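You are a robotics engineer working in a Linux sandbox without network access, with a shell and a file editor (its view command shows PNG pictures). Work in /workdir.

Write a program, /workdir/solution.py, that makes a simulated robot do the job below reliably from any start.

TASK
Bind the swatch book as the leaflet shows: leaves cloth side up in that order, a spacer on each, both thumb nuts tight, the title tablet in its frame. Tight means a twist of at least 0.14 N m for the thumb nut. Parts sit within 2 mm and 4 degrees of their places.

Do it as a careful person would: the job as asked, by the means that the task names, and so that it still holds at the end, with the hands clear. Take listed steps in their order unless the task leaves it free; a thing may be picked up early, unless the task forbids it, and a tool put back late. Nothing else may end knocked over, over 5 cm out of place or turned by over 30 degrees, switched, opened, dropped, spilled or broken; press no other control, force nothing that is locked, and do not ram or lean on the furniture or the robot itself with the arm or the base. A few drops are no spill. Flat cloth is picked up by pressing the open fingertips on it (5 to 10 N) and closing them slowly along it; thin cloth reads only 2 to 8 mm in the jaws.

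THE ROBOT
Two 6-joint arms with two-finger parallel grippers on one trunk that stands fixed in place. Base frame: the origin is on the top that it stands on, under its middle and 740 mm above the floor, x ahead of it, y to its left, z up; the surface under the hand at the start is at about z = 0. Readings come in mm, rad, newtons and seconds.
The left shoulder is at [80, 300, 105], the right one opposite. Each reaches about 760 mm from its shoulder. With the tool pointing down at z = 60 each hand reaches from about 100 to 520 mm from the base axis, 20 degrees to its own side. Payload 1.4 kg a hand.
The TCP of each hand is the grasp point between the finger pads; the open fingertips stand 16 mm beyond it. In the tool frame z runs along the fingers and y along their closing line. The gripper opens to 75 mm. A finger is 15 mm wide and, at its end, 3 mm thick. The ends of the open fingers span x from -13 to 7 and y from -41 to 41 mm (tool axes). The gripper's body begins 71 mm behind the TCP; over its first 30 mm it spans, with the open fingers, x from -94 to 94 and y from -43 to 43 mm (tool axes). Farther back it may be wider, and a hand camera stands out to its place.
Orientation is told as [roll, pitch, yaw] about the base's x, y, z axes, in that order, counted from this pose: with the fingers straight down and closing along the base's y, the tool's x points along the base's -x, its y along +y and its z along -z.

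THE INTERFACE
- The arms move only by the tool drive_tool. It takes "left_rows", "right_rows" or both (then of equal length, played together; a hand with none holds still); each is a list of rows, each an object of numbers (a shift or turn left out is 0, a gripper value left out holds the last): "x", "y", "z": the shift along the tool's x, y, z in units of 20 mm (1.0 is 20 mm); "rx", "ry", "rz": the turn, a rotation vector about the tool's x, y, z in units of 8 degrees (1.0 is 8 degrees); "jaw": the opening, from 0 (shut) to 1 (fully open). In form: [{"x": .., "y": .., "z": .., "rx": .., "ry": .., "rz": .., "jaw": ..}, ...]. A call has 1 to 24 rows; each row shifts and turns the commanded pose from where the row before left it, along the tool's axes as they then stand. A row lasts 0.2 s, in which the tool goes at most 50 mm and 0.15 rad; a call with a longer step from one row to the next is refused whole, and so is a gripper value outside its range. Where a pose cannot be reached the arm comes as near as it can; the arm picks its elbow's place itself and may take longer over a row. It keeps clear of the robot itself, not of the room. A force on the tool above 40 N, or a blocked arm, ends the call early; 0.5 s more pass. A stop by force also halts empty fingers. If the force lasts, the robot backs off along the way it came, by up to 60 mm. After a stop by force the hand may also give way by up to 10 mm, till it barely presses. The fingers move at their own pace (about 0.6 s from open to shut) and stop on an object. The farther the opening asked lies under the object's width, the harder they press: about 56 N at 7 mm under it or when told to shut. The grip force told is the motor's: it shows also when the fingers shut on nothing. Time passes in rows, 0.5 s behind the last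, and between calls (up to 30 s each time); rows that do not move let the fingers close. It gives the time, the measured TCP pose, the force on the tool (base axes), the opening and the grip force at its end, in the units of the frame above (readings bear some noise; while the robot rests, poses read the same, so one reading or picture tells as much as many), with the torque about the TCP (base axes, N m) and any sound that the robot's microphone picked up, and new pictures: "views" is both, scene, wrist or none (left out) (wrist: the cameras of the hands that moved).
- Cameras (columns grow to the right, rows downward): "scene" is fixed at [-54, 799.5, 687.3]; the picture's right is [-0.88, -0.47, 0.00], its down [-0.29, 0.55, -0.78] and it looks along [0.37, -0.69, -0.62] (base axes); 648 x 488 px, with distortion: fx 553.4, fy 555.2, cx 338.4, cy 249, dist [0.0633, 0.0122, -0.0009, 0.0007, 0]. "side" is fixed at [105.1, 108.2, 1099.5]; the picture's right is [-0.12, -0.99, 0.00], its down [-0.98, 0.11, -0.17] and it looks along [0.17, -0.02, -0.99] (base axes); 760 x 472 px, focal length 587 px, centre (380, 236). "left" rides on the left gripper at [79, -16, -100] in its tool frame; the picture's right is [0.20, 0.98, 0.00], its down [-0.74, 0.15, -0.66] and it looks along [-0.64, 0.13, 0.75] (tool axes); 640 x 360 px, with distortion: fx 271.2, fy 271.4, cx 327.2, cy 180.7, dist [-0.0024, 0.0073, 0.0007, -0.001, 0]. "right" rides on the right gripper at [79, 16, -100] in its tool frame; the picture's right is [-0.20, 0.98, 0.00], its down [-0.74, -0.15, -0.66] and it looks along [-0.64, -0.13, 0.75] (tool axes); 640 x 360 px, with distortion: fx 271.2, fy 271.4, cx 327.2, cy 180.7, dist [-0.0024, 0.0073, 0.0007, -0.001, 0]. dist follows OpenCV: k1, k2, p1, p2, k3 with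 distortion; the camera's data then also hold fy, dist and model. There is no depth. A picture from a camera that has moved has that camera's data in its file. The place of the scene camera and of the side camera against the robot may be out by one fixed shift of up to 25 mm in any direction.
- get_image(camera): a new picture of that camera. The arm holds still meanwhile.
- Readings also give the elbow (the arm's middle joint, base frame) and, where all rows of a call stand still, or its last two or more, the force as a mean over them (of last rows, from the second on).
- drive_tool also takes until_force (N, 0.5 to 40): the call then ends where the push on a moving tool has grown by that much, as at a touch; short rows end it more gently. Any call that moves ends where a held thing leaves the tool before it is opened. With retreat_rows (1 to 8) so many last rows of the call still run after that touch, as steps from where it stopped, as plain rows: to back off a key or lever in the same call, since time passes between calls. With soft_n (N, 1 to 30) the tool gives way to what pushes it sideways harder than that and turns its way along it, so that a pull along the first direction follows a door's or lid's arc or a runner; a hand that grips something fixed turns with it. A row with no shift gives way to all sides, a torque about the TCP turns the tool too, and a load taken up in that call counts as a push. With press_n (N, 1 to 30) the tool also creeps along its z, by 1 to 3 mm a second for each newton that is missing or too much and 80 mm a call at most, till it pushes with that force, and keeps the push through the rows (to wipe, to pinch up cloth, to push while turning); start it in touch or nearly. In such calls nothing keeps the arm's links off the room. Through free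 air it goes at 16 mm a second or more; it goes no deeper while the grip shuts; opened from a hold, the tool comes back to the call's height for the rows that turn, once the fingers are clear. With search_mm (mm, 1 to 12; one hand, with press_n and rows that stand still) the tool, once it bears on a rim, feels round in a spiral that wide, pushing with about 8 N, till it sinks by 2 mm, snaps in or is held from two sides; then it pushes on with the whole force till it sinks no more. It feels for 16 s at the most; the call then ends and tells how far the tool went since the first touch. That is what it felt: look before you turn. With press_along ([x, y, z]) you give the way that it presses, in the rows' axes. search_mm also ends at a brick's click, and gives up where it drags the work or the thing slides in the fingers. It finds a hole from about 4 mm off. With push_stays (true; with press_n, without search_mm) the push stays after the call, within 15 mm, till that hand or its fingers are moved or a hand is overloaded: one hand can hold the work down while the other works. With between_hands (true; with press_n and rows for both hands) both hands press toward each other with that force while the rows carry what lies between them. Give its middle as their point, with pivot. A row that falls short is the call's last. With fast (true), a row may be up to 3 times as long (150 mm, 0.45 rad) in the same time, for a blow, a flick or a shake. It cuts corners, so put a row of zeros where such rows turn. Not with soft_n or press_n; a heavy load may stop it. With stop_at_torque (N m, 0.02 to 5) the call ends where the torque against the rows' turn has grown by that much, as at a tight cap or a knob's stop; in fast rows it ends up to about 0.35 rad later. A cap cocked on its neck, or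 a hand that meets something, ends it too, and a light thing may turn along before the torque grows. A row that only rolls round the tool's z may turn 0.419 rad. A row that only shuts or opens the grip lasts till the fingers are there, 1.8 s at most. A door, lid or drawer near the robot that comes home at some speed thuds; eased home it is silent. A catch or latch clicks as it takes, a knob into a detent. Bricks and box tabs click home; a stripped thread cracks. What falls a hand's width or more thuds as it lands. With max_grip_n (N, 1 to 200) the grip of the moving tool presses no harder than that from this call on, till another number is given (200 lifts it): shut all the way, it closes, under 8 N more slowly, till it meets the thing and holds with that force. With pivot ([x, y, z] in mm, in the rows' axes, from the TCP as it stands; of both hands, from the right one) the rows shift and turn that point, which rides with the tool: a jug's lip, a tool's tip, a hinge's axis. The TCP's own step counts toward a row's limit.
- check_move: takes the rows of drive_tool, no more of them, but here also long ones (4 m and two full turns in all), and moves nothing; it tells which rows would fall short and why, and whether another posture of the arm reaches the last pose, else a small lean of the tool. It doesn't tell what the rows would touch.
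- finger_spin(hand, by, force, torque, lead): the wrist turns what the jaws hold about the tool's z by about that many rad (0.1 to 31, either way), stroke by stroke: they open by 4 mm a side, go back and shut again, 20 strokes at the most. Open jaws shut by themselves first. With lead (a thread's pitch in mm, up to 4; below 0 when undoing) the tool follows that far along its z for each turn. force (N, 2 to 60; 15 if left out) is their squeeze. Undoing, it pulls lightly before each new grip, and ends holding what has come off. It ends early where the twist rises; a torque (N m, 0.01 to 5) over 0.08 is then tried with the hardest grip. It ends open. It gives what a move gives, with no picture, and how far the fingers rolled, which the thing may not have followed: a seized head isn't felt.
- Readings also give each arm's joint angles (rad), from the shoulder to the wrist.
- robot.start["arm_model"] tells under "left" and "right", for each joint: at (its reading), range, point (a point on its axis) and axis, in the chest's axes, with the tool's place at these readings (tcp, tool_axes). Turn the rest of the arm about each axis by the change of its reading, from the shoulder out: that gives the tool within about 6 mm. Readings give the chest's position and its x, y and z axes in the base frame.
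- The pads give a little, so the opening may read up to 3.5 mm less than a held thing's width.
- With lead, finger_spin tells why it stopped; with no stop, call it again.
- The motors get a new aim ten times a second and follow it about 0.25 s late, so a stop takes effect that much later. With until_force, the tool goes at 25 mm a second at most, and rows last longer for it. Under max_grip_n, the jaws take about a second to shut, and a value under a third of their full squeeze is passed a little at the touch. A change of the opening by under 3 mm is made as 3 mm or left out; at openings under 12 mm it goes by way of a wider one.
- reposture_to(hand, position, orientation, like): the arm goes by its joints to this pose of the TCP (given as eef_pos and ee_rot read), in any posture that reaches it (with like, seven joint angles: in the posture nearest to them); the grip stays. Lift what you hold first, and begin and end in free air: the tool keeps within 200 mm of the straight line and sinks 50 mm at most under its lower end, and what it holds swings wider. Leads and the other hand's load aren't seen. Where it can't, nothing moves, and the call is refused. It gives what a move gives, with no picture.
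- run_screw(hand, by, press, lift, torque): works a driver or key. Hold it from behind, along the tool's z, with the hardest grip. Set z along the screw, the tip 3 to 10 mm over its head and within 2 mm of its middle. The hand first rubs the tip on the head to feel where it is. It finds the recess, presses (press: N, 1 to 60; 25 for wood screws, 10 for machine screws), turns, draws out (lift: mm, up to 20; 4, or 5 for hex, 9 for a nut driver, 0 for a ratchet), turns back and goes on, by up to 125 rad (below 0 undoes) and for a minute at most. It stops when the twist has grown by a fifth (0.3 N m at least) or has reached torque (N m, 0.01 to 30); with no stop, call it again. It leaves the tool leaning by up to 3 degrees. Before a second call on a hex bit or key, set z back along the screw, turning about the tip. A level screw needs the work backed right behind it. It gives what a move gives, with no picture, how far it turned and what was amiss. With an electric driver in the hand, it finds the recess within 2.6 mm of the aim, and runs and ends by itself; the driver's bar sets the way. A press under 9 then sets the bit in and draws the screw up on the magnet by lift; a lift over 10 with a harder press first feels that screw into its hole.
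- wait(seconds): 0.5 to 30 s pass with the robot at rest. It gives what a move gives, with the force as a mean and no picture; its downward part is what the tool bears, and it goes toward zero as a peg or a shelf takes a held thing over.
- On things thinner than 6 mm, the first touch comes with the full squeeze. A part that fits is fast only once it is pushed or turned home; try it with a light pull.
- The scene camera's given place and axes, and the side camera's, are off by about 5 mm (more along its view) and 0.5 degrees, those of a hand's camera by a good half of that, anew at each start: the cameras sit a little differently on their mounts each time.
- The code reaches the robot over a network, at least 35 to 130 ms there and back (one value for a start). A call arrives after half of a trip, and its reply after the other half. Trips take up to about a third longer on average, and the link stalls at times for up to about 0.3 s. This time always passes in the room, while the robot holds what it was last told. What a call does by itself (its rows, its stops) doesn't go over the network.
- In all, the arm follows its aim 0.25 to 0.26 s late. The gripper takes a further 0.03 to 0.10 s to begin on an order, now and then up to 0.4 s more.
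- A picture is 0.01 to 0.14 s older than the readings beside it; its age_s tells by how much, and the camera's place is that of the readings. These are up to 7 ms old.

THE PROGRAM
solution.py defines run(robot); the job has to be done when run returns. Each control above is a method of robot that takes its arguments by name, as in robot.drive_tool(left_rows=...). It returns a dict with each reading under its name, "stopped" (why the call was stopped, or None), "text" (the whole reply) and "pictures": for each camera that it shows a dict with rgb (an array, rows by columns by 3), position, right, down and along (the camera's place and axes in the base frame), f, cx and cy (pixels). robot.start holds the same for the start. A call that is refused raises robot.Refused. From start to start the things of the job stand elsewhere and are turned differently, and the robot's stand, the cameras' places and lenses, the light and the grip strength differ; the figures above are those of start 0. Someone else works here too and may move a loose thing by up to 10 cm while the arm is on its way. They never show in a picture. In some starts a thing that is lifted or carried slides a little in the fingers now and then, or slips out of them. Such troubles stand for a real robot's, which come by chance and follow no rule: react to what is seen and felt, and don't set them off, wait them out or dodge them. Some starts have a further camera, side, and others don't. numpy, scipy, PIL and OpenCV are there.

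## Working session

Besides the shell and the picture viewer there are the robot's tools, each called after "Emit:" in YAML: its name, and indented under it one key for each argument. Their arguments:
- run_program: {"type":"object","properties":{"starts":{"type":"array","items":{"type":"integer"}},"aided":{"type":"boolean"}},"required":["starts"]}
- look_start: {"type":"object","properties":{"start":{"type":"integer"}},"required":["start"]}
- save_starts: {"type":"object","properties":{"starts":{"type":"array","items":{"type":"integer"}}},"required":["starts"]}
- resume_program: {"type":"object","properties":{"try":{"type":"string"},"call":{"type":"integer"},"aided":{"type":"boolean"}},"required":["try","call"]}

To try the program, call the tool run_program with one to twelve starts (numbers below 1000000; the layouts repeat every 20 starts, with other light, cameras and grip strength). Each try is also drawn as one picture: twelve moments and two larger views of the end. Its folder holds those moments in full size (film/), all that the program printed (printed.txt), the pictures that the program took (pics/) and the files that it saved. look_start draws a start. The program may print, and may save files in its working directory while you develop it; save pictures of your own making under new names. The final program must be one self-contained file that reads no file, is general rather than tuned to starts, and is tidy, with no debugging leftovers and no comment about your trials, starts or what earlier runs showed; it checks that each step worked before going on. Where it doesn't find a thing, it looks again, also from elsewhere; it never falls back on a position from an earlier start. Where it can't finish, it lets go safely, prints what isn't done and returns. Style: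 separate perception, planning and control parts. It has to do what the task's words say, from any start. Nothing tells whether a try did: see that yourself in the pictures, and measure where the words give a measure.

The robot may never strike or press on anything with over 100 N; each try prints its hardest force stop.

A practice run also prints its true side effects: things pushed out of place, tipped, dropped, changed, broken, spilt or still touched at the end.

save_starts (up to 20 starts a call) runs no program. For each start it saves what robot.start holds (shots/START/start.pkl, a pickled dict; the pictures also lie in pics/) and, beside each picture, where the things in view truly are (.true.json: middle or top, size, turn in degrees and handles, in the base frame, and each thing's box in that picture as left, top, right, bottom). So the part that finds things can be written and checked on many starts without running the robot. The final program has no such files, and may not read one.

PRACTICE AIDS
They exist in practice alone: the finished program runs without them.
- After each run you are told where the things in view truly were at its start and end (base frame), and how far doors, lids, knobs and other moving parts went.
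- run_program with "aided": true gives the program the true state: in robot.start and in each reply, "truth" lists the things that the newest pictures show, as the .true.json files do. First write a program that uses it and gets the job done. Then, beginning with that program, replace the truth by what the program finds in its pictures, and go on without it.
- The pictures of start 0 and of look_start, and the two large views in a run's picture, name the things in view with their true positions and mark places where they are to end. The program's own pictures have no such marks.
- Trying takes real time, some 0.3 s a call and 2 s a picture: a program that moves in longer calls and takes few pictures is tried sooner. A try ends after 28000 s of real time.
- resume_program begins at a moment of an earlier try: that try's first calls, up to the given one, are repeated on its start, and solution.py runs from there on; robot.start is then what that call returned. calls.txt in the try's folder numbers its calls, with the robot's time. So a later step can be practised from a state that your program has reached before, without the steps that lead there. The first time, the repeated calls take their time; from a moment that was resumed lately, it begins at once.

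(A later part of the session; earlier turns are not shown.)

```bash
cd /workdir && for d in runs/022_start*; do echo "=== $d"; grep -E "^(Trying|Not done|END|Traceback)" $d/log.txt | cut -c1-150; done; grep -vE "^\s+look" runs/024_start5/log.txt | cut -c1-200 | head -70
```

```text
=== runs/022_start10
END 824 t 1287.8 cpu 90
=== runs/022_start11
Trying again: the nut has slid in the fingers.
Trying again: the nut has slid in the fingers.
Trying again: the tablet did not go in.
Trying again: the tablet is not where it was.
Trying again: the tablet is not where it was.
Trying again: the tablet is not where it was.
Trying again: the tablet is not where it was.
Trying again: the tablet is not where it was.
Trying again: the tablet is not where it was.
Trying again: the tablet is not where it was.
Trying again: the tablet is not where it was.
Not done: the tablet could not be fitted. Still to be fitted: tablet.
END 1077 t 1943.4 cpu 1053
=== runs/022_start12
Trying again: the nut is not where it was.
Trying again: the nut has come off its post.
Trying again: the nut is not where it was.
Trying again: the nut is not where it was.
Trying again: the nut is not where it was.
Trying again: the nut is not where it was.
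Trying again: no nut is to be seen.
Trying again: no grip on the nut is within reach.
Trying again: no grip on the nut is within reach.
Not done: the nut could not be fitted. Still to be fitted: tablet, nut.
END 867 t 1455.2 cpu 210
=== runs/022_start14
Trying again: the purple leaf slipped out of the fingers.
Trying again: the nut is not where it was.
Trying again: the tablet did not go in.
Trying again: the tablet did not go in.
Trying again: the tablet did not go in.
Trying again: the tablet did not go in.
Trying again: the left arm does not reach [317. -67.  88.].
Trying again: the left arm does not reach [317. -67.  88.].
Trying again: the left arm does not reach [317. -67.  88.].
Trying again: the left arm does not reach [317. -67.  88.].
Trying again: the left arm does not reach [317. -67.  88.].
Trying again: the left arm does not reach [317. -67.  88.].
Not done: the tablet could not be fitted. Still to be fitted: tablet.
Traceback (most recent call last):
END 1150 t 1757.0 cpu 144
=== runs/022_start2
Trying again: the red leaf slipped out of the fingers.
Trying again: the nut is not where it was.
Trying again: the tablet did not go in.
Trying again: the tablet did not go in.
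Trying again: the tablet did not go in.
Trying again: the tablet did not go in.
Trying again: the tablet did not go in.
Trying again: the tablet did not go in.
Trying again: the tablet did not go in.
Trying again: the tablet did not go in.
END 1443 t 2131.0 cpu 147
=== runs/022_start26
END 735 t 1097.1 cpu 87
=== runs/022_start3
Trying again: the front cover is not where it was.
Trying again: no front cover is to be seen.
Trying again: no front cover is to be seen.
Trying again: no front cover is to be seen.
Trying again: no front cover is to be seen.
Trying again: no front cover is to be seen.
Trying again: no front cover is to be seen.
Trying again: no front cover is to be seen.
Trying again: no front cover is to be seen.
Trying again: no front cover is to be seen.
Not done: the front cover could not be fitted. Still to be fitted: front cover, tablet, nut, nut.
END 843 t 1641.4 cpu 355
=== runs/022_start37
Trying again: the front cover is not where it was.
Trying again: the front cover is not where it was.
Trying again: the front cover is not where it was.
Trying again: the front cover is not where it was.
Trying again: the front cover is not where it was.
Trying again: the front cover is not where it was.
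Trying again: the front cover is not where it was.
Trying again: the front cover is not where it was.
Trying again: the front cover is not where it was.
Trying again: the front cover is not where it was.
Not done: the front cover could not be fitted. Still to be fitted: front cover, tablet, nut, nut.
END 602 t 932.0 cpu 92
=== runs/022_start5
Trying again: the yellow leaf slipped out of the fingers.
Trying again: the front cover slipped out of the fingers.
Trying again: the tablet did not go in.
Trying again: the tablet did not go in.
Trying again: the tablet did not go in.
Trying again: the tablet did not go in.
Trying again: the tablet did not go in.
Trying again: the tablet did not go in.
Trying again: the tablet did not go in.
Trying again: the tablet did not go in.
Trying again: the tablet did not go in.
Trying again: the tablet did not go in.
Not done: the tablet could not be fitted. Still to be fitted: tablet.
END 1682 t 2554.8 cpu 176
=== runs/022_start58
END 836 t 1278.1 cpu 88
=== runs/022_start7
Trying again: the nut is not where it was.
Trying again: the tablet did not go in.
Trying again: the tablet did not go in.
Trying again: the tablet did not go in.
Trying again: the tablet did not go in.
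Trying again: the tablet did not go in.
Trying again: the tablet did not go in.
Trying again: the tablet did not go in.
Trying again: the tablet did not go in.
Trying again: the tablet did not go in.
Trying again: the tablet did not go in.
Not done: the tablet could not be fitted. Still to be fitted: tablet.
END 1711 t 2722.1 cpu 351
=== runs/022_start9
Trying again: the red leaf slipped out of the fingers.
Trying again: the front cover is not where it was.
Trying again: the front cover slipped out of the fingers.
END 845 t 1263.7 cpu 97
#### CASE None
819 == pick left tablet t 1276.3 [460.  164.5  14.    0.    0.  -91.8] tool [460.  164.5  33.  180.    0.   88.2]
      measure tablet 0.91 [460.1 165.6  14.    0.    0.  -91.5] d [ 0.   1.1 -0.   0.  -0.   0.2] ERR [ 0.2  0.7 -0.5] yaw -89.9/-90.0 tilt 0.0/0
      measure tablet 1.00 [460.1 165.4  14.    0.    0.  -91.5] d [ 0.1 -0.3 -0.   0.  -0.   0. ] ERR [ 0.3  0.5 -0.5] yaw -89.9/-90.0 tilt 0.0/0
      jaws 830 21.1 33.7
      load 1.00 [459.9 165.   30.3  -0.1   0.1 -91.4] dgrip [-0.5 -0.   0.1 -0.1 -0.  -0.1]  ERR [ 0.1  0.1 -0.2] yaw -89.7/-90.0 tilt 0.1/0
832 == seat left tablet t 1296.8 [331.4  45.1  41.5   0.    0.  -91.4] 
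      load 1.00 [333.9  47.1  67.    0.3   0.4 -90.9] dgrip [-0.   0.   0.1 -0.1  0.1 -0.1]  ERR [0.5 0.6 0.5] yaw -89.3/-90.0 tilt 0.5/1
      measure front cover 0.79 [333.5 145.5  37.5  -0.   -0.  -91.7] d [-0.4 -0.3  0.3 -0.   0.  -0.2] ERR [ 0.2 -0.   0.2] yaw -90.0/-90.0 tilt 0.0/0
      load 1.00 [330.4  45.7  49.4   0.2  -0.2 -91.8] dgrip [-0.   0.1 -0.1 -0.1 -0.2  0.1]  ERR [0.  0.1 0.9] yaw -90.2/-90.0 tilt 0.3/0
      measure front cover 0.83 [333.5 145.4  37.5   0.    0.  -91.7] d [-0. -0.  0.  0. -0.  0.] ERR [ 0.2 -0.1  0.1] yaw -90.0/-90.0 tilt 0.0/0
      home_in 842 tries 4 [ 0.04 -0.35  0.55  0.1   0.12  0.21]
      load 1.00 [331.6  43.5  44.8   0.3  -0.2 -91.4] dgrip [-0.   0.  -0.  -0.1 -0.1 -0.1]  ERR [ 0.3 -0.   0.3] yaw -89.7/-90.0 tilt 0.3/0
      measure front cover 0.81 [333.4 145.2  37.7  -0.    0.1 -91.7] d [-0.1 -0.2  0.1  0.   0.   0. ] ERR [ 0.1 -0.3  0.2] yaw -90.0/-90.0 tilt 0.1/0
      IS_IN 844 False [ 1.   1.1  0.   0.3 -0.2  0.3]
      IS_IN 845 False [ 0.8  0.9  0.   0.5 -0.6  0. ]
      IS_IN 846 False [ 0.3  1.5  0.1  0.6 -0.7  0. ]
      IS_IN 847 False [ 1.   0.5 -0.   0.7 -0.8 -0.1]
      IS_IN 848 False [ 0.7  0.3  0.1  0.9 -1.  -0.1]
      IS_IN 849 False [ 0.7  0.3  0.1  0.9 -1.  -0.1]
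      IS_IN 850 True [ 0.4  0.2  0.1  1.  -1.1 -0.1]
      measure front cover 0.64 [333.9 145.2  37.3   0.    0.1 -91.9] d [ 0.5 -0.  -0.3  0.  -0.  -0.2] ERR [ 0.5 -0.3 -0.2] yaw -90.2/-90.0 tilt 0.1/0
      measure tablet 0.79 [331.7  44.5  42.9  10.   -0.9 -90.6] d [  0.2  -0.6   1.9  -1.1 -10.    1.1] ERR [ 1.  -0.   0.4] yaw -88.9/-89.0 tilt 10.1/9
      SEATING 859 [ 0.19 -0.65  1.85 -1.1  -9.97  1.14]
859 == stir
      jaws 861 0.0 44.7
      home_in 866 tries 4 [ 0.17  0.12 -0.83  0.22 -0.15  0.24]
      measure front cover 0.67 [334.1 145.2  37.1   0.1   0.1 -91.9] d [ 0.2 -0.  -0.3  0.  -0.  -0. ] ERR [ 0.6 -0.4 -0.4] yaw -90.3/-90.0 tilt 0.1/0
      measure tablet 0.80 [331.9  44.4  42.7  10.1  -0.9 -90.6] d [  0.2  -0.7   2.   -1.2 -10.    1.1] ERR [ 0.1 -0.1  0.2] yaw -89.0/-89.0 tilt 10.1/9
      SEATING 876 [ 0.17 -0.66  1.98 -1.15 -9.99  1.13]
876 == stir
      jaws 878 0.0 0.1
      home_in 883 tries 4 [ 0.05  0.21 -0.76  0.12  0.14  0.02]
      measure front cover 0.68 [334.3 145.2  36.8   0.1   0.1 -91.8] d [ 0.2  0.1 -0.2 -0.  -0.   0.1] ERR [ 0.8 -0.3 -0.7] yaw -90.2/-90.0 tilt 0.2/0
      measure tablet 0.81 [332.1  44.4  42.5  10.3  -1.  -90.7] d [  0.2  -0.7   2.   -1.2 -10.2   1.1] ERR [ 0.4 -0.1 -0. ] yaw -89.0/-89.0 tilt 10.4/9
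      SEATING 893 [  0.19  -0.72   1.99  -1.22 -10.19   1.06]
893 == stir
      jaws 895 0.0 23.2
      home_in 900 tries 4 [-0.26  0.07 -0.36 -0.12 -0.08 -0.08]
RESULT trouble the tablet is not seated in its frame
903 #### next tablet t 1427.4 cpu 14
    FOUND tablet [332.3  44.6  42.6  10.3  -1.  -90.4] ([(0.77), (0.65)], 3, (0.71), 0) ERR [0.5 0.1 0. ] yaw -88.7/-89.0 tilt 10.4/9
  find_parts 3 t0.0 missing [] hints []
#### CASE None
911 == pick left tablet t 1442.8 [332.3  44.6  42.6  10.3  -1.  -90.4] tool [329.   54.9  61.1 169.7   1.   89.6]
      measure tablet 1.00 [332.4  44.5  42.6  10.3  -1.1 -90. ] d [ 0.1 -0.1  0.  -0.1  0.   0.4] ERR [ 0.6 -0.   0. ] yaw -88.4/-89.0 tilt 10.4/9
      measure tablet 1.00 [332.5  44.8  42.6  10.3  -1.1 -90. ] d [ 0.1  0.4  0.   0.  -0.  -0. ] ERR [0.7 0.4 0.1] yaw -88.4/-89.0 tilt 10.4/9
      jaws 925 0.0 7.8
Traceback (most recent call last):
  File "solution.py", line 2088, in run
    job=resume(robot,STATE);EXPERIMENT(job) if 'EXPERIMENT' in globals() else job.work()
                            ~~~~~~~~~~^^^^^
  File "solution.py", line 2105, in EXPERIMENT
    a,grip,spot=P.next_carry(tablet,goal);H.pick(arm,tablet,grip)
                                          ~~~~~~^^^^^^^^^^^^^^^^^
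  File "solution.py", line 1994, in g
    def g(self,*a,**k): return after(f,self,*a,**k)
                               ~~~~~^^^^^^^^^^^^^^^
  File "solution.py", line 2045, in _step
    print(_LOG['n'],'==',_n,arm.side,part.name,'t',_LOG['t'],pz(part.pose) if _n=='pick' else pz(a[0]),('tool '+str(pz(part.pose@inverse(a[1])))) if _n=='pick' else '');return f(self,arm,*a,**k)
                                                                                                                                                                                ~^^^^^^^^^^^^^^^^^
  File "solution.py", line 1651, in pick
    raise Lost(part, "was not between the jaws")
sol.Lost: the tablet was not between the jaws
END 926 t 1460.2 cpu 18
```

```bash
cd /workdir && for d in runs/022_start*; do echo "=== $d"; awk '/== screw/{p=1;c=0} p{ if ($0 ~ /IS_IN|home_in|== screw|load/) print; if ($0 ~ /roll/ && c<2) {print; c++} if ($0 ~ /jaws/ && c>=1 && c<=2) {print; if (c==2) p=0} }' $d/log.txt | cut -c1-190; done | head -230
```

```text
=== runs/022_start10
546 == screw left nut t 809.9 [333.9 125.1  42.3   0.    0.  -32.2] 
      load 0.76 [334.8 125.2  71.7   0.2  -0.5 -31.7] dgrip [ 0. -0.  0.  0.  0. -0.] slide 2.0 ERR [-0.6  0.4 -1.3] yaw -32.3/-135.0 tilt 0.6/0
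      load 0.60 [333.4 126.   53.5   0.1   0.3 -32.6] dgrip [ 0.  0. -0.  0.  0. -0.] slide 1.6 ERR [-0.9  0.1 -0.5] yaw -33.1/-136.0 tilt 0.3/0
      home_in 558 tries 6 [-0.01  0.06 -2.    0.1   0.06 -0.06]
      load 0.40 [333.6 124.7  47.3  -0.1  -0.1 -32.4] dgrip [ 0.  0.  0. -0. -0.  0.] slide 1.1 ERR [-0.7 -0.2 -0.7] yaw -33.0/-136.0 tilt 0.1/0
      IS_IN True [ 0.  -0.5 -2.7 -0.1 -0.1 -0.2]
      roll 561 2.11 0.00->-1.99 True [335.  125.4  66. ] F [-3.2, 2.6, -2.2] T 0.04
      jaws 569 21.1 17.4
      roll 570 4.26 2.01->-2.00 True [333.7 123.7  63.1] F [4.0, -2.7, 0.4] T 0.03
      jaws 576 20.7 17.5
697 == screw left nut t 1061.0 [334.3  77.1  42.3   0.    0.  -38.7] 
      load 0.81 [333.8  74.6  72.    0.6  -1.  -38.5] dgrip [ 0.  0. -0.  0. -0.  0.] slide 2.2 ERR [-1.1 -0.2 -2. ] yaw -39.1/-38.0 tilt 1.2/0
      load 0.68 [334.2  78.   54.4   0.1   0.  -38.8] dgrip [ 0. -0.  0. -0. -0. -0.] slide 1.7 ERR [-0.6 -0.8 -1.6] yaw -39.3/-39.0 tilt 0.1/1
      home_in 706 tries 3 [ 0.27 -0.01  0.55 -0.1   0.02  0.09]
      load 0.44 [334.9  75.9  46.6  -0.2  -0.3 -38.8] dgrip [ 0.  0.  0. -0.  0. -0.] slide 1.0 ERR [-0.9 -0.9 -2.4] yaw -39.3/-37.0 tilt 0.4/1
      IS_IN True [ 1.2 -0.5 -3.4 -0.2 -0.3 -0.1]
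      roll 709 2.11 0.00->-1.99 True [334.3  76.5  66.9] F [-3.6, 3.1, -2.2] T 0.08
      jaws 716 21.5 17.4
      roll 717 4.28 2.03->-2.02 True [332.7  75.2  63. ] F [-2.1, 4.0, 0.0] T -0.07
      jaws 723 21.1 17.5
=== runs/022_start11
564 == screw left nut t 830.9 [329.4  71.1  42.3   0.    0.  108.6] 
      load 0.60 [328.1  70.   68.6   0.   -0.5 108.2] dgrip [-0.  0.  0. -0.  0. -0.] slide 1.8 ERR [-0.6  1.   0.6] yaw 108.9/-178.0 tilt 0.5/0
      load 0.60 [328.8  70.8  54.4   0.2  -0.1 108.6] dgrip [-0.  0.  0.  0. -0. -0.] slide 1.8 ERR [-0.9  0.8  0.4] yaw 109.3/-178.0 tilt 0.2/0
      home_in 577 tries 6 [-1.04  1.34 -0.91  0.12  0.35  0.22]
      load 0.44 [328.2  71.5  48.7   0.4  -0.1 108.8] dgrip [-0.  0.  0.  0. -0. -0.] slide 0.9 ERR [-1.4  0.5  0.7] yaw 109.5/-178.0 tilt 0.4/0
      IS_IN True [ 0.7  1.  -1.2  0.4 -0.1  0.2]
      roll 580 2.09 -0.01->-2.00 True [332.3  70.8  71.7] F [5.1, -5.6, 2.8] T 0.01
      jaws 587 21.1 19.8
      roll 588 4.28 2.03->-2.02 True [328.6  69.8  64.1] F [4.4, -7.0, 0.5] T 0.09
      jaws 595 20.9 19.9
727 == screw left nut t 1092.0 [329.2  23.1  42.3   0.    0.  -46.7] 
      load 0.68 [328.5  20.4  74.1   0.1  -0.6 -46.7] dgrip [-0.  0.  0. -0. -0.  0.] slide 5.3 ERR [ 0.3 -0.5  5.1] yaw -46.0/67.0 tilt 0.6/1
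      load 0.84 [ 223.6    7.    27.2    0.4   -0.5 -137.6] dgrip [-0.  0.  0. -0. -0. -0.] slide 5.3 ERR [-0.3 -0.1  5.2] yaw -136.9/-24.0 tilt 0.7/1
      load 0.77 [223.9   7.7  22.6   0.3   0.3   0.1] dgrip [-0.  0. -0.  0. -0. -0.] slide 0.5 ERR [-0.  -0.5 -0.4] yaw 0.7/-24.0 tilt 0.5/0
760 == screw left nut t 1145.1 [329.2  23.1  42.3   0.    0.  -46.9] 
      load 0.68 [325.4  23.3  70.2   0.   -0.2 -47. ] dgrip [-0.  0.  0.  0.  0. -0.] slide 9.0 ERR [ 0.3 -0.7  8.2] yaw -46.3/-64.0 tilt 0.2/1
      load 0.74 [ 224.3    5.9   28.3    0.1    0.1 -137.6] dgrip [-0.  0. -0.  0. -0.  0.] slide 9.1 ERR [-0.7 -1.3  8.3] yaw -136.9/-155.0 tilt 0.1/0
      load 0.61 [224.1   8.8  20.3   0.6   0.5  -0. ] dgrip [-0.  0.  0.  0. -0.  0.] slide 0.7 ERR [-0.8 -0.5  0.3] yaw 0.6/-155.0 tilt 0.7/1
791 == screw left nut t 1197.2 [329.2  23.1  42.3   0.    0.  -47. ] 
      load 0.60 [328.5  19.2  73.8   0.4  -0.7 -46.9] dgrip [-0.  0.  0.  0. -0. -0.] slide 1.0 ERR [-0.8  0.2 -0.2] yaw -46.2/158.0 tilt 0.8/1
      load 0.56 [329.8  24.4  52.6  -0.1  -0.  -47.1] dgrip [-0.  0.  0. -0.  0. -0.] slide 0.9 ERR [-0.4  0.5 -0.4] yaw -46.4/158.0 tilt 0.1/0
      home_in 801 tries 3 [ 0.25 -0.14 -0.21 -0.25 -0.02  0.14]
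      load 0.52 [329.1  22.4  48.   -0.1  -0.1 -47. ] dgrip [-0.  0. -0. -0.  0.  0.] slide 0.5 ERR [-0.1  0.4  0. ] yaw -46.3/157.0 tilt 0.2/0
      IS_IN True [ 0.5 -0.6 -2.  -0.1 -0.1 -0. ]
      roll 804 2.09 -0.01->-2.00 True [329.5  21.3  67.7] F [-3.2, 3.8, -0.5] T 0.05
      jaws 811 21.1 19.9
      roll 812 4.30 2.05->-2.04 True [327.7  21.8  63.5] F [-3.4, 4.9, 0.1] T 0.04
      jaws 818 21.1 20.4
=== runs/022_start12
580 == screw left nut t 863.7 [330.6 124.5  42.3   0.    0.  -29.9] 
      load 0.64 [330.6 122.2  71.9   0.1  -0.4 -29.5] dgrip [-0.  0.  0.  0.  0. -0.] slide 1.0 ERR [-0.5 -0.1 -0.1] yaw -33.0/45.0 tilt 0.4/0
      load 0.52 [329.5 125.2  53.5  -0.1   0.2 -30. ] dgrip [ 0. -0. -0. -0. -0.  0.] slide 0.9 ERR [-0.3 -0.  -0.5] yaw -33.4/44.0 tilt 0.2/0
      home_in 593 tries 6 [ 1.   -0.86  0.62 -0.17 -0.1  -0.1 ]
      load 0.48 [330.2 123.2  47.5  -0.6  -0.  -29.9] dgrip [ 0.  0.  0.  0. -0.  0.] slide 0.8 ERR [ 0.3 -1.  -0.5] yaw -33.3/41.0 tilt 0.6/0
      IS_IN True [ 0.3 -1.3 -2.4 -0.6 -0.  -0. ]
      roll 596 2.17 0.06->-1.98 True [329.4 123.6  67.3] F [3.7, -3.6, 4.4] T 0.11
      jaws 604 20.9 19.4
      roll 605 4.23 1.98->-1.99 True [331.1 124.4  63.6] F [2.5, -2.6, -0.2] T 0.07
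      jaws 612 20.8 19.4
735 == screw left nut t 1115.6 [333.3  76.6  42.3   0.    0.  -36.6] 
      load 0.76 [332.2  75.7  72.4   0.1  -0.8 -36.5] dgrip [ 0. -0. -0.  0.  0.  0.] slide 0.8 ERR [-0.7 -0.5 -0.6] yaw -40.0/84.0 tilt 0.8/1
      load 0.52 [333.   75.9  54.2   0.2  -0.4 -36.4] dgrip [ 0.  0. -0. -0. -0.  0.] slide 0.6 ERR [ 0.2 -0.5 -0.8] yaw -39.8/84.0 tilt 0.4/0
      home_in 747 tries 6 [-1.22  0.65  0.16  0.18 -0.06 -0.25]
      load 0.48 [333.   78.1  48.6   0.2  -0.1 -36.6] dgrip [ 0.  0. -0.  0.  0. -0.] slide 0.1 ERR [-0.7 -0.3 -1.4] yaw -40.0/84.0 tilt 0.2/0
      IS_IN True [-1.1  1.1 -1.4  0.2 -0.1  0. ]
      roll 750 2.17 0.06->-1.99 True [336.1  72.6  68.7] F [2.0, -3.4, 1.9] T 0.05
      jaws 758 5.0 21.2
=== runs/022_start14
569 == screw left nut t 865.5 [320.3  61.3  42.3   0.    0.  -44.4] 
      load 0.76 [321.3  61.4  73.4   0.4  -0.6 -44.1] dgrip [ 0.  0.  0. -0.  0.  0.] slide 0.2 ERR [ 0.4 -0.1 -0.6] yaw -42.3/48.0 tilt 0.7/1
      load 0.52 [319.2  61.6  53.3  -0.1   0.3 -44.7] dgrip [-0.  0. -0. -0. -0.  0.] slide 0.3 ERR [ 0.4  0.  -0.7] yaw -43.0/47.0 tilt 0.3/0
      home_in 581 tries 6 [ 0.27 -0.23 -0.69  0.02  0.08 -0.01]
      load 0.52 [320.8  60.2  47.4   0.1  -0.1 -44.6] dgrip [-0.  0. -0.  0. -0. -0.] slide 0.7 ERR [ 1.  -0.3 -0.6] yaw -42.9/46.0 tilt 0.2/0
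      IS_IN True [ 1.1 -0.5 -2.6  0.1 -0.1 -0.2]
      roll 584 2.07 -0.03->-1.99 True [320.6  61.6  65.3] F [0.7, -3.9, 5.4] T 0.14
      jaws 592 21.3 16.8
      roll 593 4.26 2.01->-2.02 True [319.1  61.5  63.7] F [0.2, -1.8, 3.7] T 0.05
      jaws 600 21.0 17.2
715 == screw left nut t 1121.1 [ 318.9   13.3   42.3    0.     0.  -139.8] 
      load 0.68 [ 320.2   15.    67.2   -0.6    0.2 -139.5] dgrip [-0. -0. -0.  0. -0. -0.] slide 0.6 ERR [-0.1  0.4  0.2] yaw -137.7/-9.0 tilt 0.6/2
      load 0.56 [ 319.    13.4   56.5    0.2    0.2 -139.9] dgrip [ 0. -0. -0.  0. -0.  0.] slide 0.6 ERR [-0.4 -0.2  0.5] yaw -138.1/-9.0 tilt 0.3/2
      home_in 728 tries 6 [-0.58 -0.39 -1.08 -0.24  0.07 -0.03]
      load 0.48 [ 316.9   12.3   49.4   -0.1   -0.3 -140.1] dgrip [ 0. -0.  0.  0. -0. -0.] slide 0.8 ERR [ 0.6 -0.3 -0.6] yaw -138.3/-10.0 tilt 0.3/2
      IS_IN False [ 2.2 -0.5 -0.6 -0.1 -0.3 -0.3]
      home_in 737 tries 6 [ 0.1   0.32 -1.4   0.29 -0.24  0.01]
      load 0.52 [ 318.8   13.1   48.1   -0.    -0.  -139.8] dgrip [-0. -0.  0. -0.  0.  0.] slide 0.4 ERR [0.5 0.5 0.1] yaw -138.0/-1.0 tilt 0.0/0
      IS_IN True [ 0.2  0.2 -1.9 -0.  -0.  -0. ]
      roll 740 2.08 -0.03->-2.00 True [318.4  14.3  69.2] F [1.4, -4.1, 5.5] T 0.1
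      jaws 747 20.7 17.5
      roll 748 4.29 2.04->-2.04 True [318.1  14.2  61.6] F [1.7, -4.1, 0.6] T 0.07
      jaws 754 21.0 17.4
=== runs/022_start2
512 == screw left nut t 747.2 [330.8 169.4  42.3   0.    0.  124.6] 
      load 0.56 [329.7 166.8  72.5  -0.3   0.3 124.3] dgrip [-0. -0. -0. -0.  0.  0.] slide 0.9 ERR [ 0.4  0.1 -0.5] yaw 123.7/-61.0 tilt 0.4/0
      load 0.56 [330.8 169.1  52.9   0.2  -0.3 124.6] dgrip [ 0.  0. -0. -0. -0. -0.] slide 0.6 ERR [-0.4  0.3 -1.1] yaw 124.1/-61.0 tilt 0.3/0
      home_in 521 tries 3 [ 0.01 -0.22 -0.03 -0.21  0.    0.19]
      load 0.52 [330.8 169.3  47.5   0.1   0.2 124.7] dgrip [ 0.  0. -0. -0. -0. -0.] slide 0.4 ERR [-0.4 -0.5 -0.5] yaw 124.2/-61.0 tilt 0.2/0
      IS_IN True [-0.1  0.1 -2.5  0.1  0.2  0.1]
      roll 524 2.12 0.01->-1.96 True [331.5 169.   66.8] F [4.3, -2.9, 3.4] T 0.08
      jaws 531 21.1 19.5
      roll 532 4.23 1.98->-1.96 True [330.8 168.4  62.4] F [4.4, -3.0, 0.7] T 0.08
      jaws 538 20.9 19.8
648 == screw left nut t 966.9 [331.2 121.4  42.3   0.    0.  -33. ] 
      load 0.72 [330.2 118.4  72.7   0.2  -0.6 -32.9] dgrip [ 0.  0. -0.  0. -0.  0.] slide 1.8 ERR [-1.6  0.7 -0.3] yaw -33.4/155.0 tilt 0.6/0
      load 0.52 [330.8 122.   54.7  -0.2   0.  -33. ] dgrip [ 0. -0. -0. -0. -0.  0.] slide 1.4 ERR [-0.8  0.3 -1.3] yaw -33.5/155.0 tilt 0.2/0
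      home_in 655 tries 1 [ 0.25  0.19 -0.92  0.    0.28 -0.15]
      load 0.68 [331.5 120.9  48.1  -0.4   0.1 -33.1] dgrip [ 0. -0. -0. -0. -0.  0.] slide 1.0 ERR [-0.1  0.2 -0.9] yaw -33.6/164.0 tilt 0.4/5
      IS_IN True [ 0.6 -0.3 -1.9 -0.4  0.1 -0.1]
      roll 658 2.11 0.00->-1.98 True [333.5 121.8  67.1] F [4.1, -3.9, 3.9] T 0.09
      jaws 665 20.9 20.1
      roll 666 4.25 2.01->-2.00 True [331.9 120.6  63. ] F [5.6, -3.5, 2.0] T 0.1
      jaws 672 20.9 20.4
=== runs/022_start26
511 == screw left nut t 742.5 [325.  115.5  42.2   0.    0.  -33.1] 
      load 0.60 [324.  114.   73.6  -0.1  -0.9 -33. ] dgrip [-0. -0.  0. -0. -0.  0.] slide 0.3 ERR [ 0.4  0.6 -0.4] yaw -34.4/-122.0 tilt 0.9/1
      load 0.56 [325.  115.8  53.2   0.1   0.  -33.1] dgrip [-0.  0.  0. -0.  0.  0.] slide 0.4 ERR [-0.4  0.3  0.2] yaw -34.6/-122.0 tilt 0.1/0
      home_in 520 tries 3 [-0.13  0.22  0.69  0.11 -0.14 -0.  ]
      load 0.56 [324.8 115.9  48.2   0.2  -0.  -33. ] dgrip [-0.  0.  0. -0.  0.  0.] slide 0.6 ERR [0.4 0.3 0.2] yaw -34.5/-122.0 tilt 0.2/0
      IS_IN True [-0.4  0.2 -1.7  0.2 -0.   0.1]
      roll 523 2.13 0.02->-1.98 True [326.9 116.4  66.9] F [1.3, -0.7, 5.7] T 0.09
      jaws 530 21.3 18.7
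      roll 531 4.23 1.98->-1.98 True [326.6 116.8  63.1] F [1.3, -3.3, 0.2] T 0.05
      jaws 537 21.3 19.4
610 == screw left nut t 896.5 [325.9  67.5  42.3   0.    0.  -70. ] 
      load 0.52 [321.7  71.5  70.8  -1.1   1.1 -69.3] dgrip [-0.  0.  0.  0. -0.  0.] slide 0.6 ERR [-0.7 -0.1 -0.2] yaw -70.7/125.0 tilt 1.6/2
      load 0.56 [324.7  67.1  54.4   0.3  -0.3 -70. ] dgrip [-0. -0.  0.  0.  0. -0.] slide 0.2 ERR [-1.   0.6 -0.6] yaw -71.5/124.0 tilt 0.4/0
      home_in 618 tries 2 [-0.08 -0.32 -0.47 -0.04 -0.13  0.16]
      load 0.40 [325.2  65.7  48.9   0.2  -0.2 -70.1] dgrip [-0.  0.  0.  0. -0.  0.] slide 0.2 ERR [-0.5  0.1 -1.1] yaw -71.5/124.0 tilt 0.3/0
      IS_IN False [ 1.5 -1.3 -1.   0.2 -0.2 -0. ]
      home_in 624 tries 3 [ 0.19 -0.03 -0.58 -0.17 -0.37  0.07]
      load 0.44 [326.1  68.1  47.7   0.4  -0.4 -69.9] dgrip [-0.  0.  0. -0.  0. -0.] slide 0.2 ERR [-0.6  0.5 -0.3] yaw -71.4/124.0 tilt 0.6/0
      IS_IN True [-0.5  0.4 -2.3  0.4 -0.4  0.1]
      roll 627 2.13 0.02->-1.99 True [327.4  67.9  67.9] F [2.4, -4.6, 4.2] T 0.11
      jaws 634 20.9 20.0
      roll 635 4.26 2.01->-2.00 True [327.9  67.4  63.7] F [3.1, -4.3, 0.4] T 0.08
      jaws 641 20.9 19.8
=== runs/022_start3
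=== runs/022_start37
=== runs/022_start5
593 == screw left nut t 900.9 [334.6 170.2  42.3   0.    0.  -27.7] 
      load 0.68 [333.5 168.3  71.3   0.2  -0.6 -27.8] dgrip [ 0.  0. -0. -0.  0.  0.] slide 1.6 ERR [-0.5 -0.2 -1.7] yaw -26.1/98.0 tilt 0.7/0
      load 0.68 [335.3 170.2  53.7  -0.1   0.1 -27.7] dgrip [ 0.  0. -0. -0. -0. -0.] slide 1.4 ERR [ 0.4 -0.3 -1.3] yaw -26.1/98.0 tilt 0.1/1
      home_in 605 tries 6 [-0.11  0.65 -0.09  0.01  0.09 -0.13]
      load 0.72 [334.6 169.7  47.3  -0.2  -0.2 -27.7] dgrip [ 0.  0. -0. -0. -0.  0.] slide 2.4 ERR [-0.3  0.2 -1.7] yaw -26.1/96.0 tilt 0.3/5
      IS_IN True [ 0.3 -0.5 -2.7 -0.2 -0.2 -0. ]
      roll 608 2.07 -0.03->-1.97 True [337.5 171.3  66.4] F [2.8, -1.4, 3.2] T 0.07
      jaws 615 21.4 16.8
      roll 616 4.25 2.00->-1.98 True [333.1 169.4  62.4] F [2.7, -4.8, 2.4] T 0.02
      jaws 622 21.4 17.3
708 == screw left nut t 1087.7 [333.2 122.2  42.3   0.    0.  -65.2] 
      load 0.80 [333.  121.2  69.8   0.4  -0.  -65.3] dgrip [ 0.  0. -0.  0.  0. -0.] slide 0.4 ERR [ 0.4 -0.3 -0.2] yaw -63.6/84.0 tilt 0.4/5
      load 0.68 [333.7 123.   54.9   0.2  -0.3 -65.3] dgrip [ 0.  0. -0.  0. -0.  0.] slide 0.2 ERR [ 0.1 -0.5 -0.1] yaw -63.6/84.0 tilt 0.4/5
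      home_in 720 tries 6 [ 1.67 -0.03  2.01  0.11 -0.17 -0.05]
      load 0.72 [335.5 123.3  49.4   0.4  -0.1 -65. ] dgrip [ 0.  0. -0. -0.  0. -0.] slide 0.3 ERR [-0.2 -0.2 -0.6] yaw -63.4/84.0 tilt 0.4/5
      IS_IN False [-0.   2.5 -0.5  0.4 -0.1  0.1]
      home_in 728 tries 5 [ 0.08 -0.11  0.14 -0.05  0.06 -0.07]
      load 0.68 [333.2 121.8  48.5  -0.   -0.2 -65.2] dgrip [ 0. -0. -0. -0. -0.  0.] slide 0.3 ERR [-0.4  0.3 -0.5] yaw -63.6/74.0 tilt 0.2/5
      IS_IN True [ 0.4 -0.2 -1.5 -0.  -0.2 -0.1]
      roll 731 2.07 -0.03->-1.99 True [335.5 122.7  67.1] F [5.1, -3.9, 1.5] T 0.09
      jaws 738 20.8 17.9
      roll 739 4.25 2.01->-2.00 True [331.5 121.3  63.3] F [3.7, -3.0, 3.2] T 0.07
      jaws 745 20.8 17.7
=== runs/022_start58
550 == screw left nut t 808.0 [333.4 126.   42.3   0.    0.  -32.5] 
      load 0.76 [332.  123.8  73.    0.7  -0.3 -32.3] dgrip [-0. -0.  0.  0.  0. -0.] slide 0.7 ERR [ 1.3 -0.3 -1. ] yaw -32.6/-37.0 tilt 0.8/1
      load 0.60 [334.6 126.3  55.1   0.   -0.4 -32.8] dgrip [-0. -0.  0.  0.  0.  0.] slide 0.6 ERR [ 0.9  0.2 -0.9] yaw -33.1/-37.0 tilt 0.4/0
      home_in 560 tries 4 [ 0.22  0.23 -0.62  0.11 -0.03 -0.09]
      load 0.48 [334.5 124.9  47.2  -0.   -0.3 -32.6] dgrip [-0. -0.  0.  0.  0.  0.] slide 0.5 ERR [ 0.8 -0.2 -0.8] yaw -32.9/-36.0 tilt 0.3/0
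      IS_IN True [ 1.5 -0.4 -2.8 -0.  -0.3 -0.1]
      roll 563 2.11 0.00->-1.98 True [333.1 126.   65.7] F [6.0, -4.7, 1.4] T 0.07
      jaws 570 21.2 19.8
      roll 571 4.26 2.01->-2.00 True [332.1 124.7  64.2] F [2.7, -2.2, 0.5] T 0.07
      jaws 577 20.8 20.3
698 == screw left nut t 1049.8 [333.7  78.   42.3   0.    0.  -39.2] 
      load 0.80 [333.   75.   70.5   0.9  -0.7 -39.1] dgrip [-0. -0.  0. -0.  0. -0.] slide 2.3 ERR [ 1.  -0.2 -2.5] yaw -39.4/58.0 tilt 1.2/0
      load 0.60 [334.3  78.6  52.4  -0.    0.2 -39. ] dgrip [-0.  0.  0. -0.  0.  0.] slide 2.3 ERR [ 0.4  0.5 -2.6] yaw -39.3/58.0 tilt 0.2/1
      home_in 705 tries 1 [ 0.13 -0.08 -0.21 -0.02 -0.08 -0.24]
      load 0.64 [334.3  77.3  47.   -0.3  -0.2 -39.4] dgrip [ 0. -0.  0.  0.  0. -0.] slide 2.5 ERR [ 0.5  0.2 -3. ] yaw -39.7/54.0 tilt 0.4/1
      IS_IN True [ 0.9 -0.2 -3.  -0.3 -0.2 -0.2]
      roll 708 2.10 -0.01->-1.99 True [333.4  78.3  65.7] F [3.3, -3.6, 0.9] T 0.05
      jaws 715 21.2 19.2
      roll 716 4.28 2.03->-2.02 True [332.6  77.9  63.5] F [-2.3, 3.5, -0.7] T 0.04
      jaws 723 21.2 19.7
=== runs/022_start7
567 == screw left nut t 843.6 [327.9 116.4  42.3   0.    0.  -36.4] 
      load 0.73 [329.  114.4  76.5   0.3  -0.8 -36.5] dgrip [ 0.  0. -0. -0. -0.  0.] slide 0.5 ERR [-0.5  0.2  0.5] yaw -34.6/-170.0 tilt 0.9/0
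      load 0.52 [327.9 116.4  52.8   0.1   0.3 -36.7] dgrip [ 0. -0. -0.  0.  0.  0.] slide 0.3 ERR [-0.5  0.1 -0.2] yaw -34.8/-170.0 tilt 0.3/1
      home_in 579 tries 6 [-1.13  0.14  0.55  0.31  0.07  0.01]
      load 0.40 [327.3 116.2  48.2  -0.1  -0.2 -36.3] dgrip [ 0. -0. -0.  0.  0.  0.] slide 0.1 ERR [-0.2 -0.1  0.2] yaw -34.5/-170.0 tilt 0.2/0
      IS_IN True [-0.3 -0.5 -1.8 -0.1 -0.2  0.1]
      roll 582 2.06 -0.04->-1.98 True [329.1 116.8  66.6] F [4.2, -4.6, 3.7] T 0.11
      jaws 589 20.9 20.2
      roll 590 4.25 2.00->-1.99 True [326.3 115.6  62.7] F [4.6, -5.8, -0.4] T 0.1
      jaws 596 20.8 19.4
770 == screw left nut t 1370.9 [326.4  68.4  42.3   0.    0.  -43.3] 
      load 0.76 [325.2  66.3  73.3   0.6  -1.  -43.3] dgrip [ 0.  0. -0.  0. -0.  0.] slide 0.7 ERR [ 0.1 -0.   0.3] yaw -41.4/-176.0 tilt 1.2/1
      load 0.48 [326.7  69.1  54.2   0.2   0.1 -43.1] dgrip [ 0.  0. -0. -0. -0. -0.] slide 0.5 ERR [-0.3 -0.2  0.2] yaw -41.3/-176.0 tilt 0.2/1
      home_in 782 tries 6 [-1.37  0.42 -1.64 -0.04  0.25  0.07]
      load 0.60 [325.7  67.5  48.2  -0.4  -0.2 -43.3] dgrip [0. 0. 0. 0. 0. 0.] slide 0.2 ERR [-0.2 -0.8  0.2] yaw -41.5/-176.0 tilt 0.5/0
      IS_IN True [ 0.1 -1.2 -1.8 -0.4 -0.2 -0.1]
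      roll 785 2.06 -0.05->-1.99 True [327.4  68.3  67.5] F [1.9, -4.0, 2.6] T 0.1
      jaws 792 20.9 19.8
      roll 793 4.27 2.02->-2.02 True [325.6  67.9  62.3] F [4.8, -5.9, -0.3] T 0.08
      jaws 799 21.0 20.2
=== runs/022_start9
552 == screw left nut t 799.8 [335.9 123.4  42.3   0.    0.  -62.8] 
      load 0.80 [339.9 122.5  72.    0.7  -0.2 -62.2] dgrip [-0.  0.  0.  0.  0. -0.] slide 0.8 ERR [ 4.5 -0.   0. ] yaw -62.3/170.0 tilt 0.7/1
      load 0.44 [335.7 122.8  54.9   0.1  -0.5 -63.1] dgrip [-0.  0. -0. -0.  0.  0.] slide 0.9 ERR [ 4.3  0.3 -0.1] yaw -63.2/169.0 tilt 0.5/0
      home_in 564 tries 6 [-0.8  -0.27 -2.26  0.04  0.19  0.27]
      load 0.44 [336.2 123.2  48.4  -0.1  -0.1 -62.6] dgrip [-0.  0.  0.  0.  0. -0.] slide 2.0 ERR [ 4.9 -0.3  0.4] yaw -62.7/170.0 tilt 0.2/0
      IS_IN True [ 0.3  0.1 -1.5 -0.1 -0.1  0.2]
      roll 567 2.11 0.01->-1.98 True [332.8 124.4  66.9] F [-3.7, 3.0, -0.4] T 0.07
      jaws 574 21.1 17.5
      roll 575 4.25 2.00->-2.00 True [333.1 123.8  63.2] F [5.9, -3.2, 0.7] T -0.01
      jaws 581 20.8 18.1
704 == screw left nut t 1036.1 [336.2  75.4  42.3   0.    0.  -39.1] 
      load 0.88 [337.1  72.6  73.1   0.2  -0.8 -39.2] dgrip [ 0. -0.  0. -0. -0. -0.] slide 1.1 ERR [3.5 0.1 0.1] yaw -39.3/-29.0 tilt 0.8/1
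      load 0.52 [337.1  75.1  55.3   0.1  -0.2 -39.1] dgrip [-0.  0. -0.  0. -0.  0.] slide 1.4 ERR [ 3.6 -0.4  0.3] yaw -39.2/-29.0 tilt 0.2/0
      home_in 713 tries 3 [ 0.22  0.26 -1.05 -0.24  0.18  0.19]
      load 0.52 [336.2  74.9  48.6  -0.5  -0.1 -38.9] dgrip [ 0.  0.  0. -0. -0. -0.] slide 1.8 ERR [ 3.8 -0.5 -0.4] yaw -39.0/-26.0 tilt 0.5/1
      IS_IN True [ 0.3 -0.3 -1.3 -0.5 -0.1  0.2]
      roll 716 2.11 -0.00->-1.99 True [333.5  76.9  68.7] F [4.0, -3.9, 2.7] T 0.06
      jaws 723 20.8 17.7
      roll 724 4.27 2.02->-2.01 True [334.2  76.   63.5] F [2.4, -3.6, 2.1] T 0.08
      jaws 730 21.1 17.6
```

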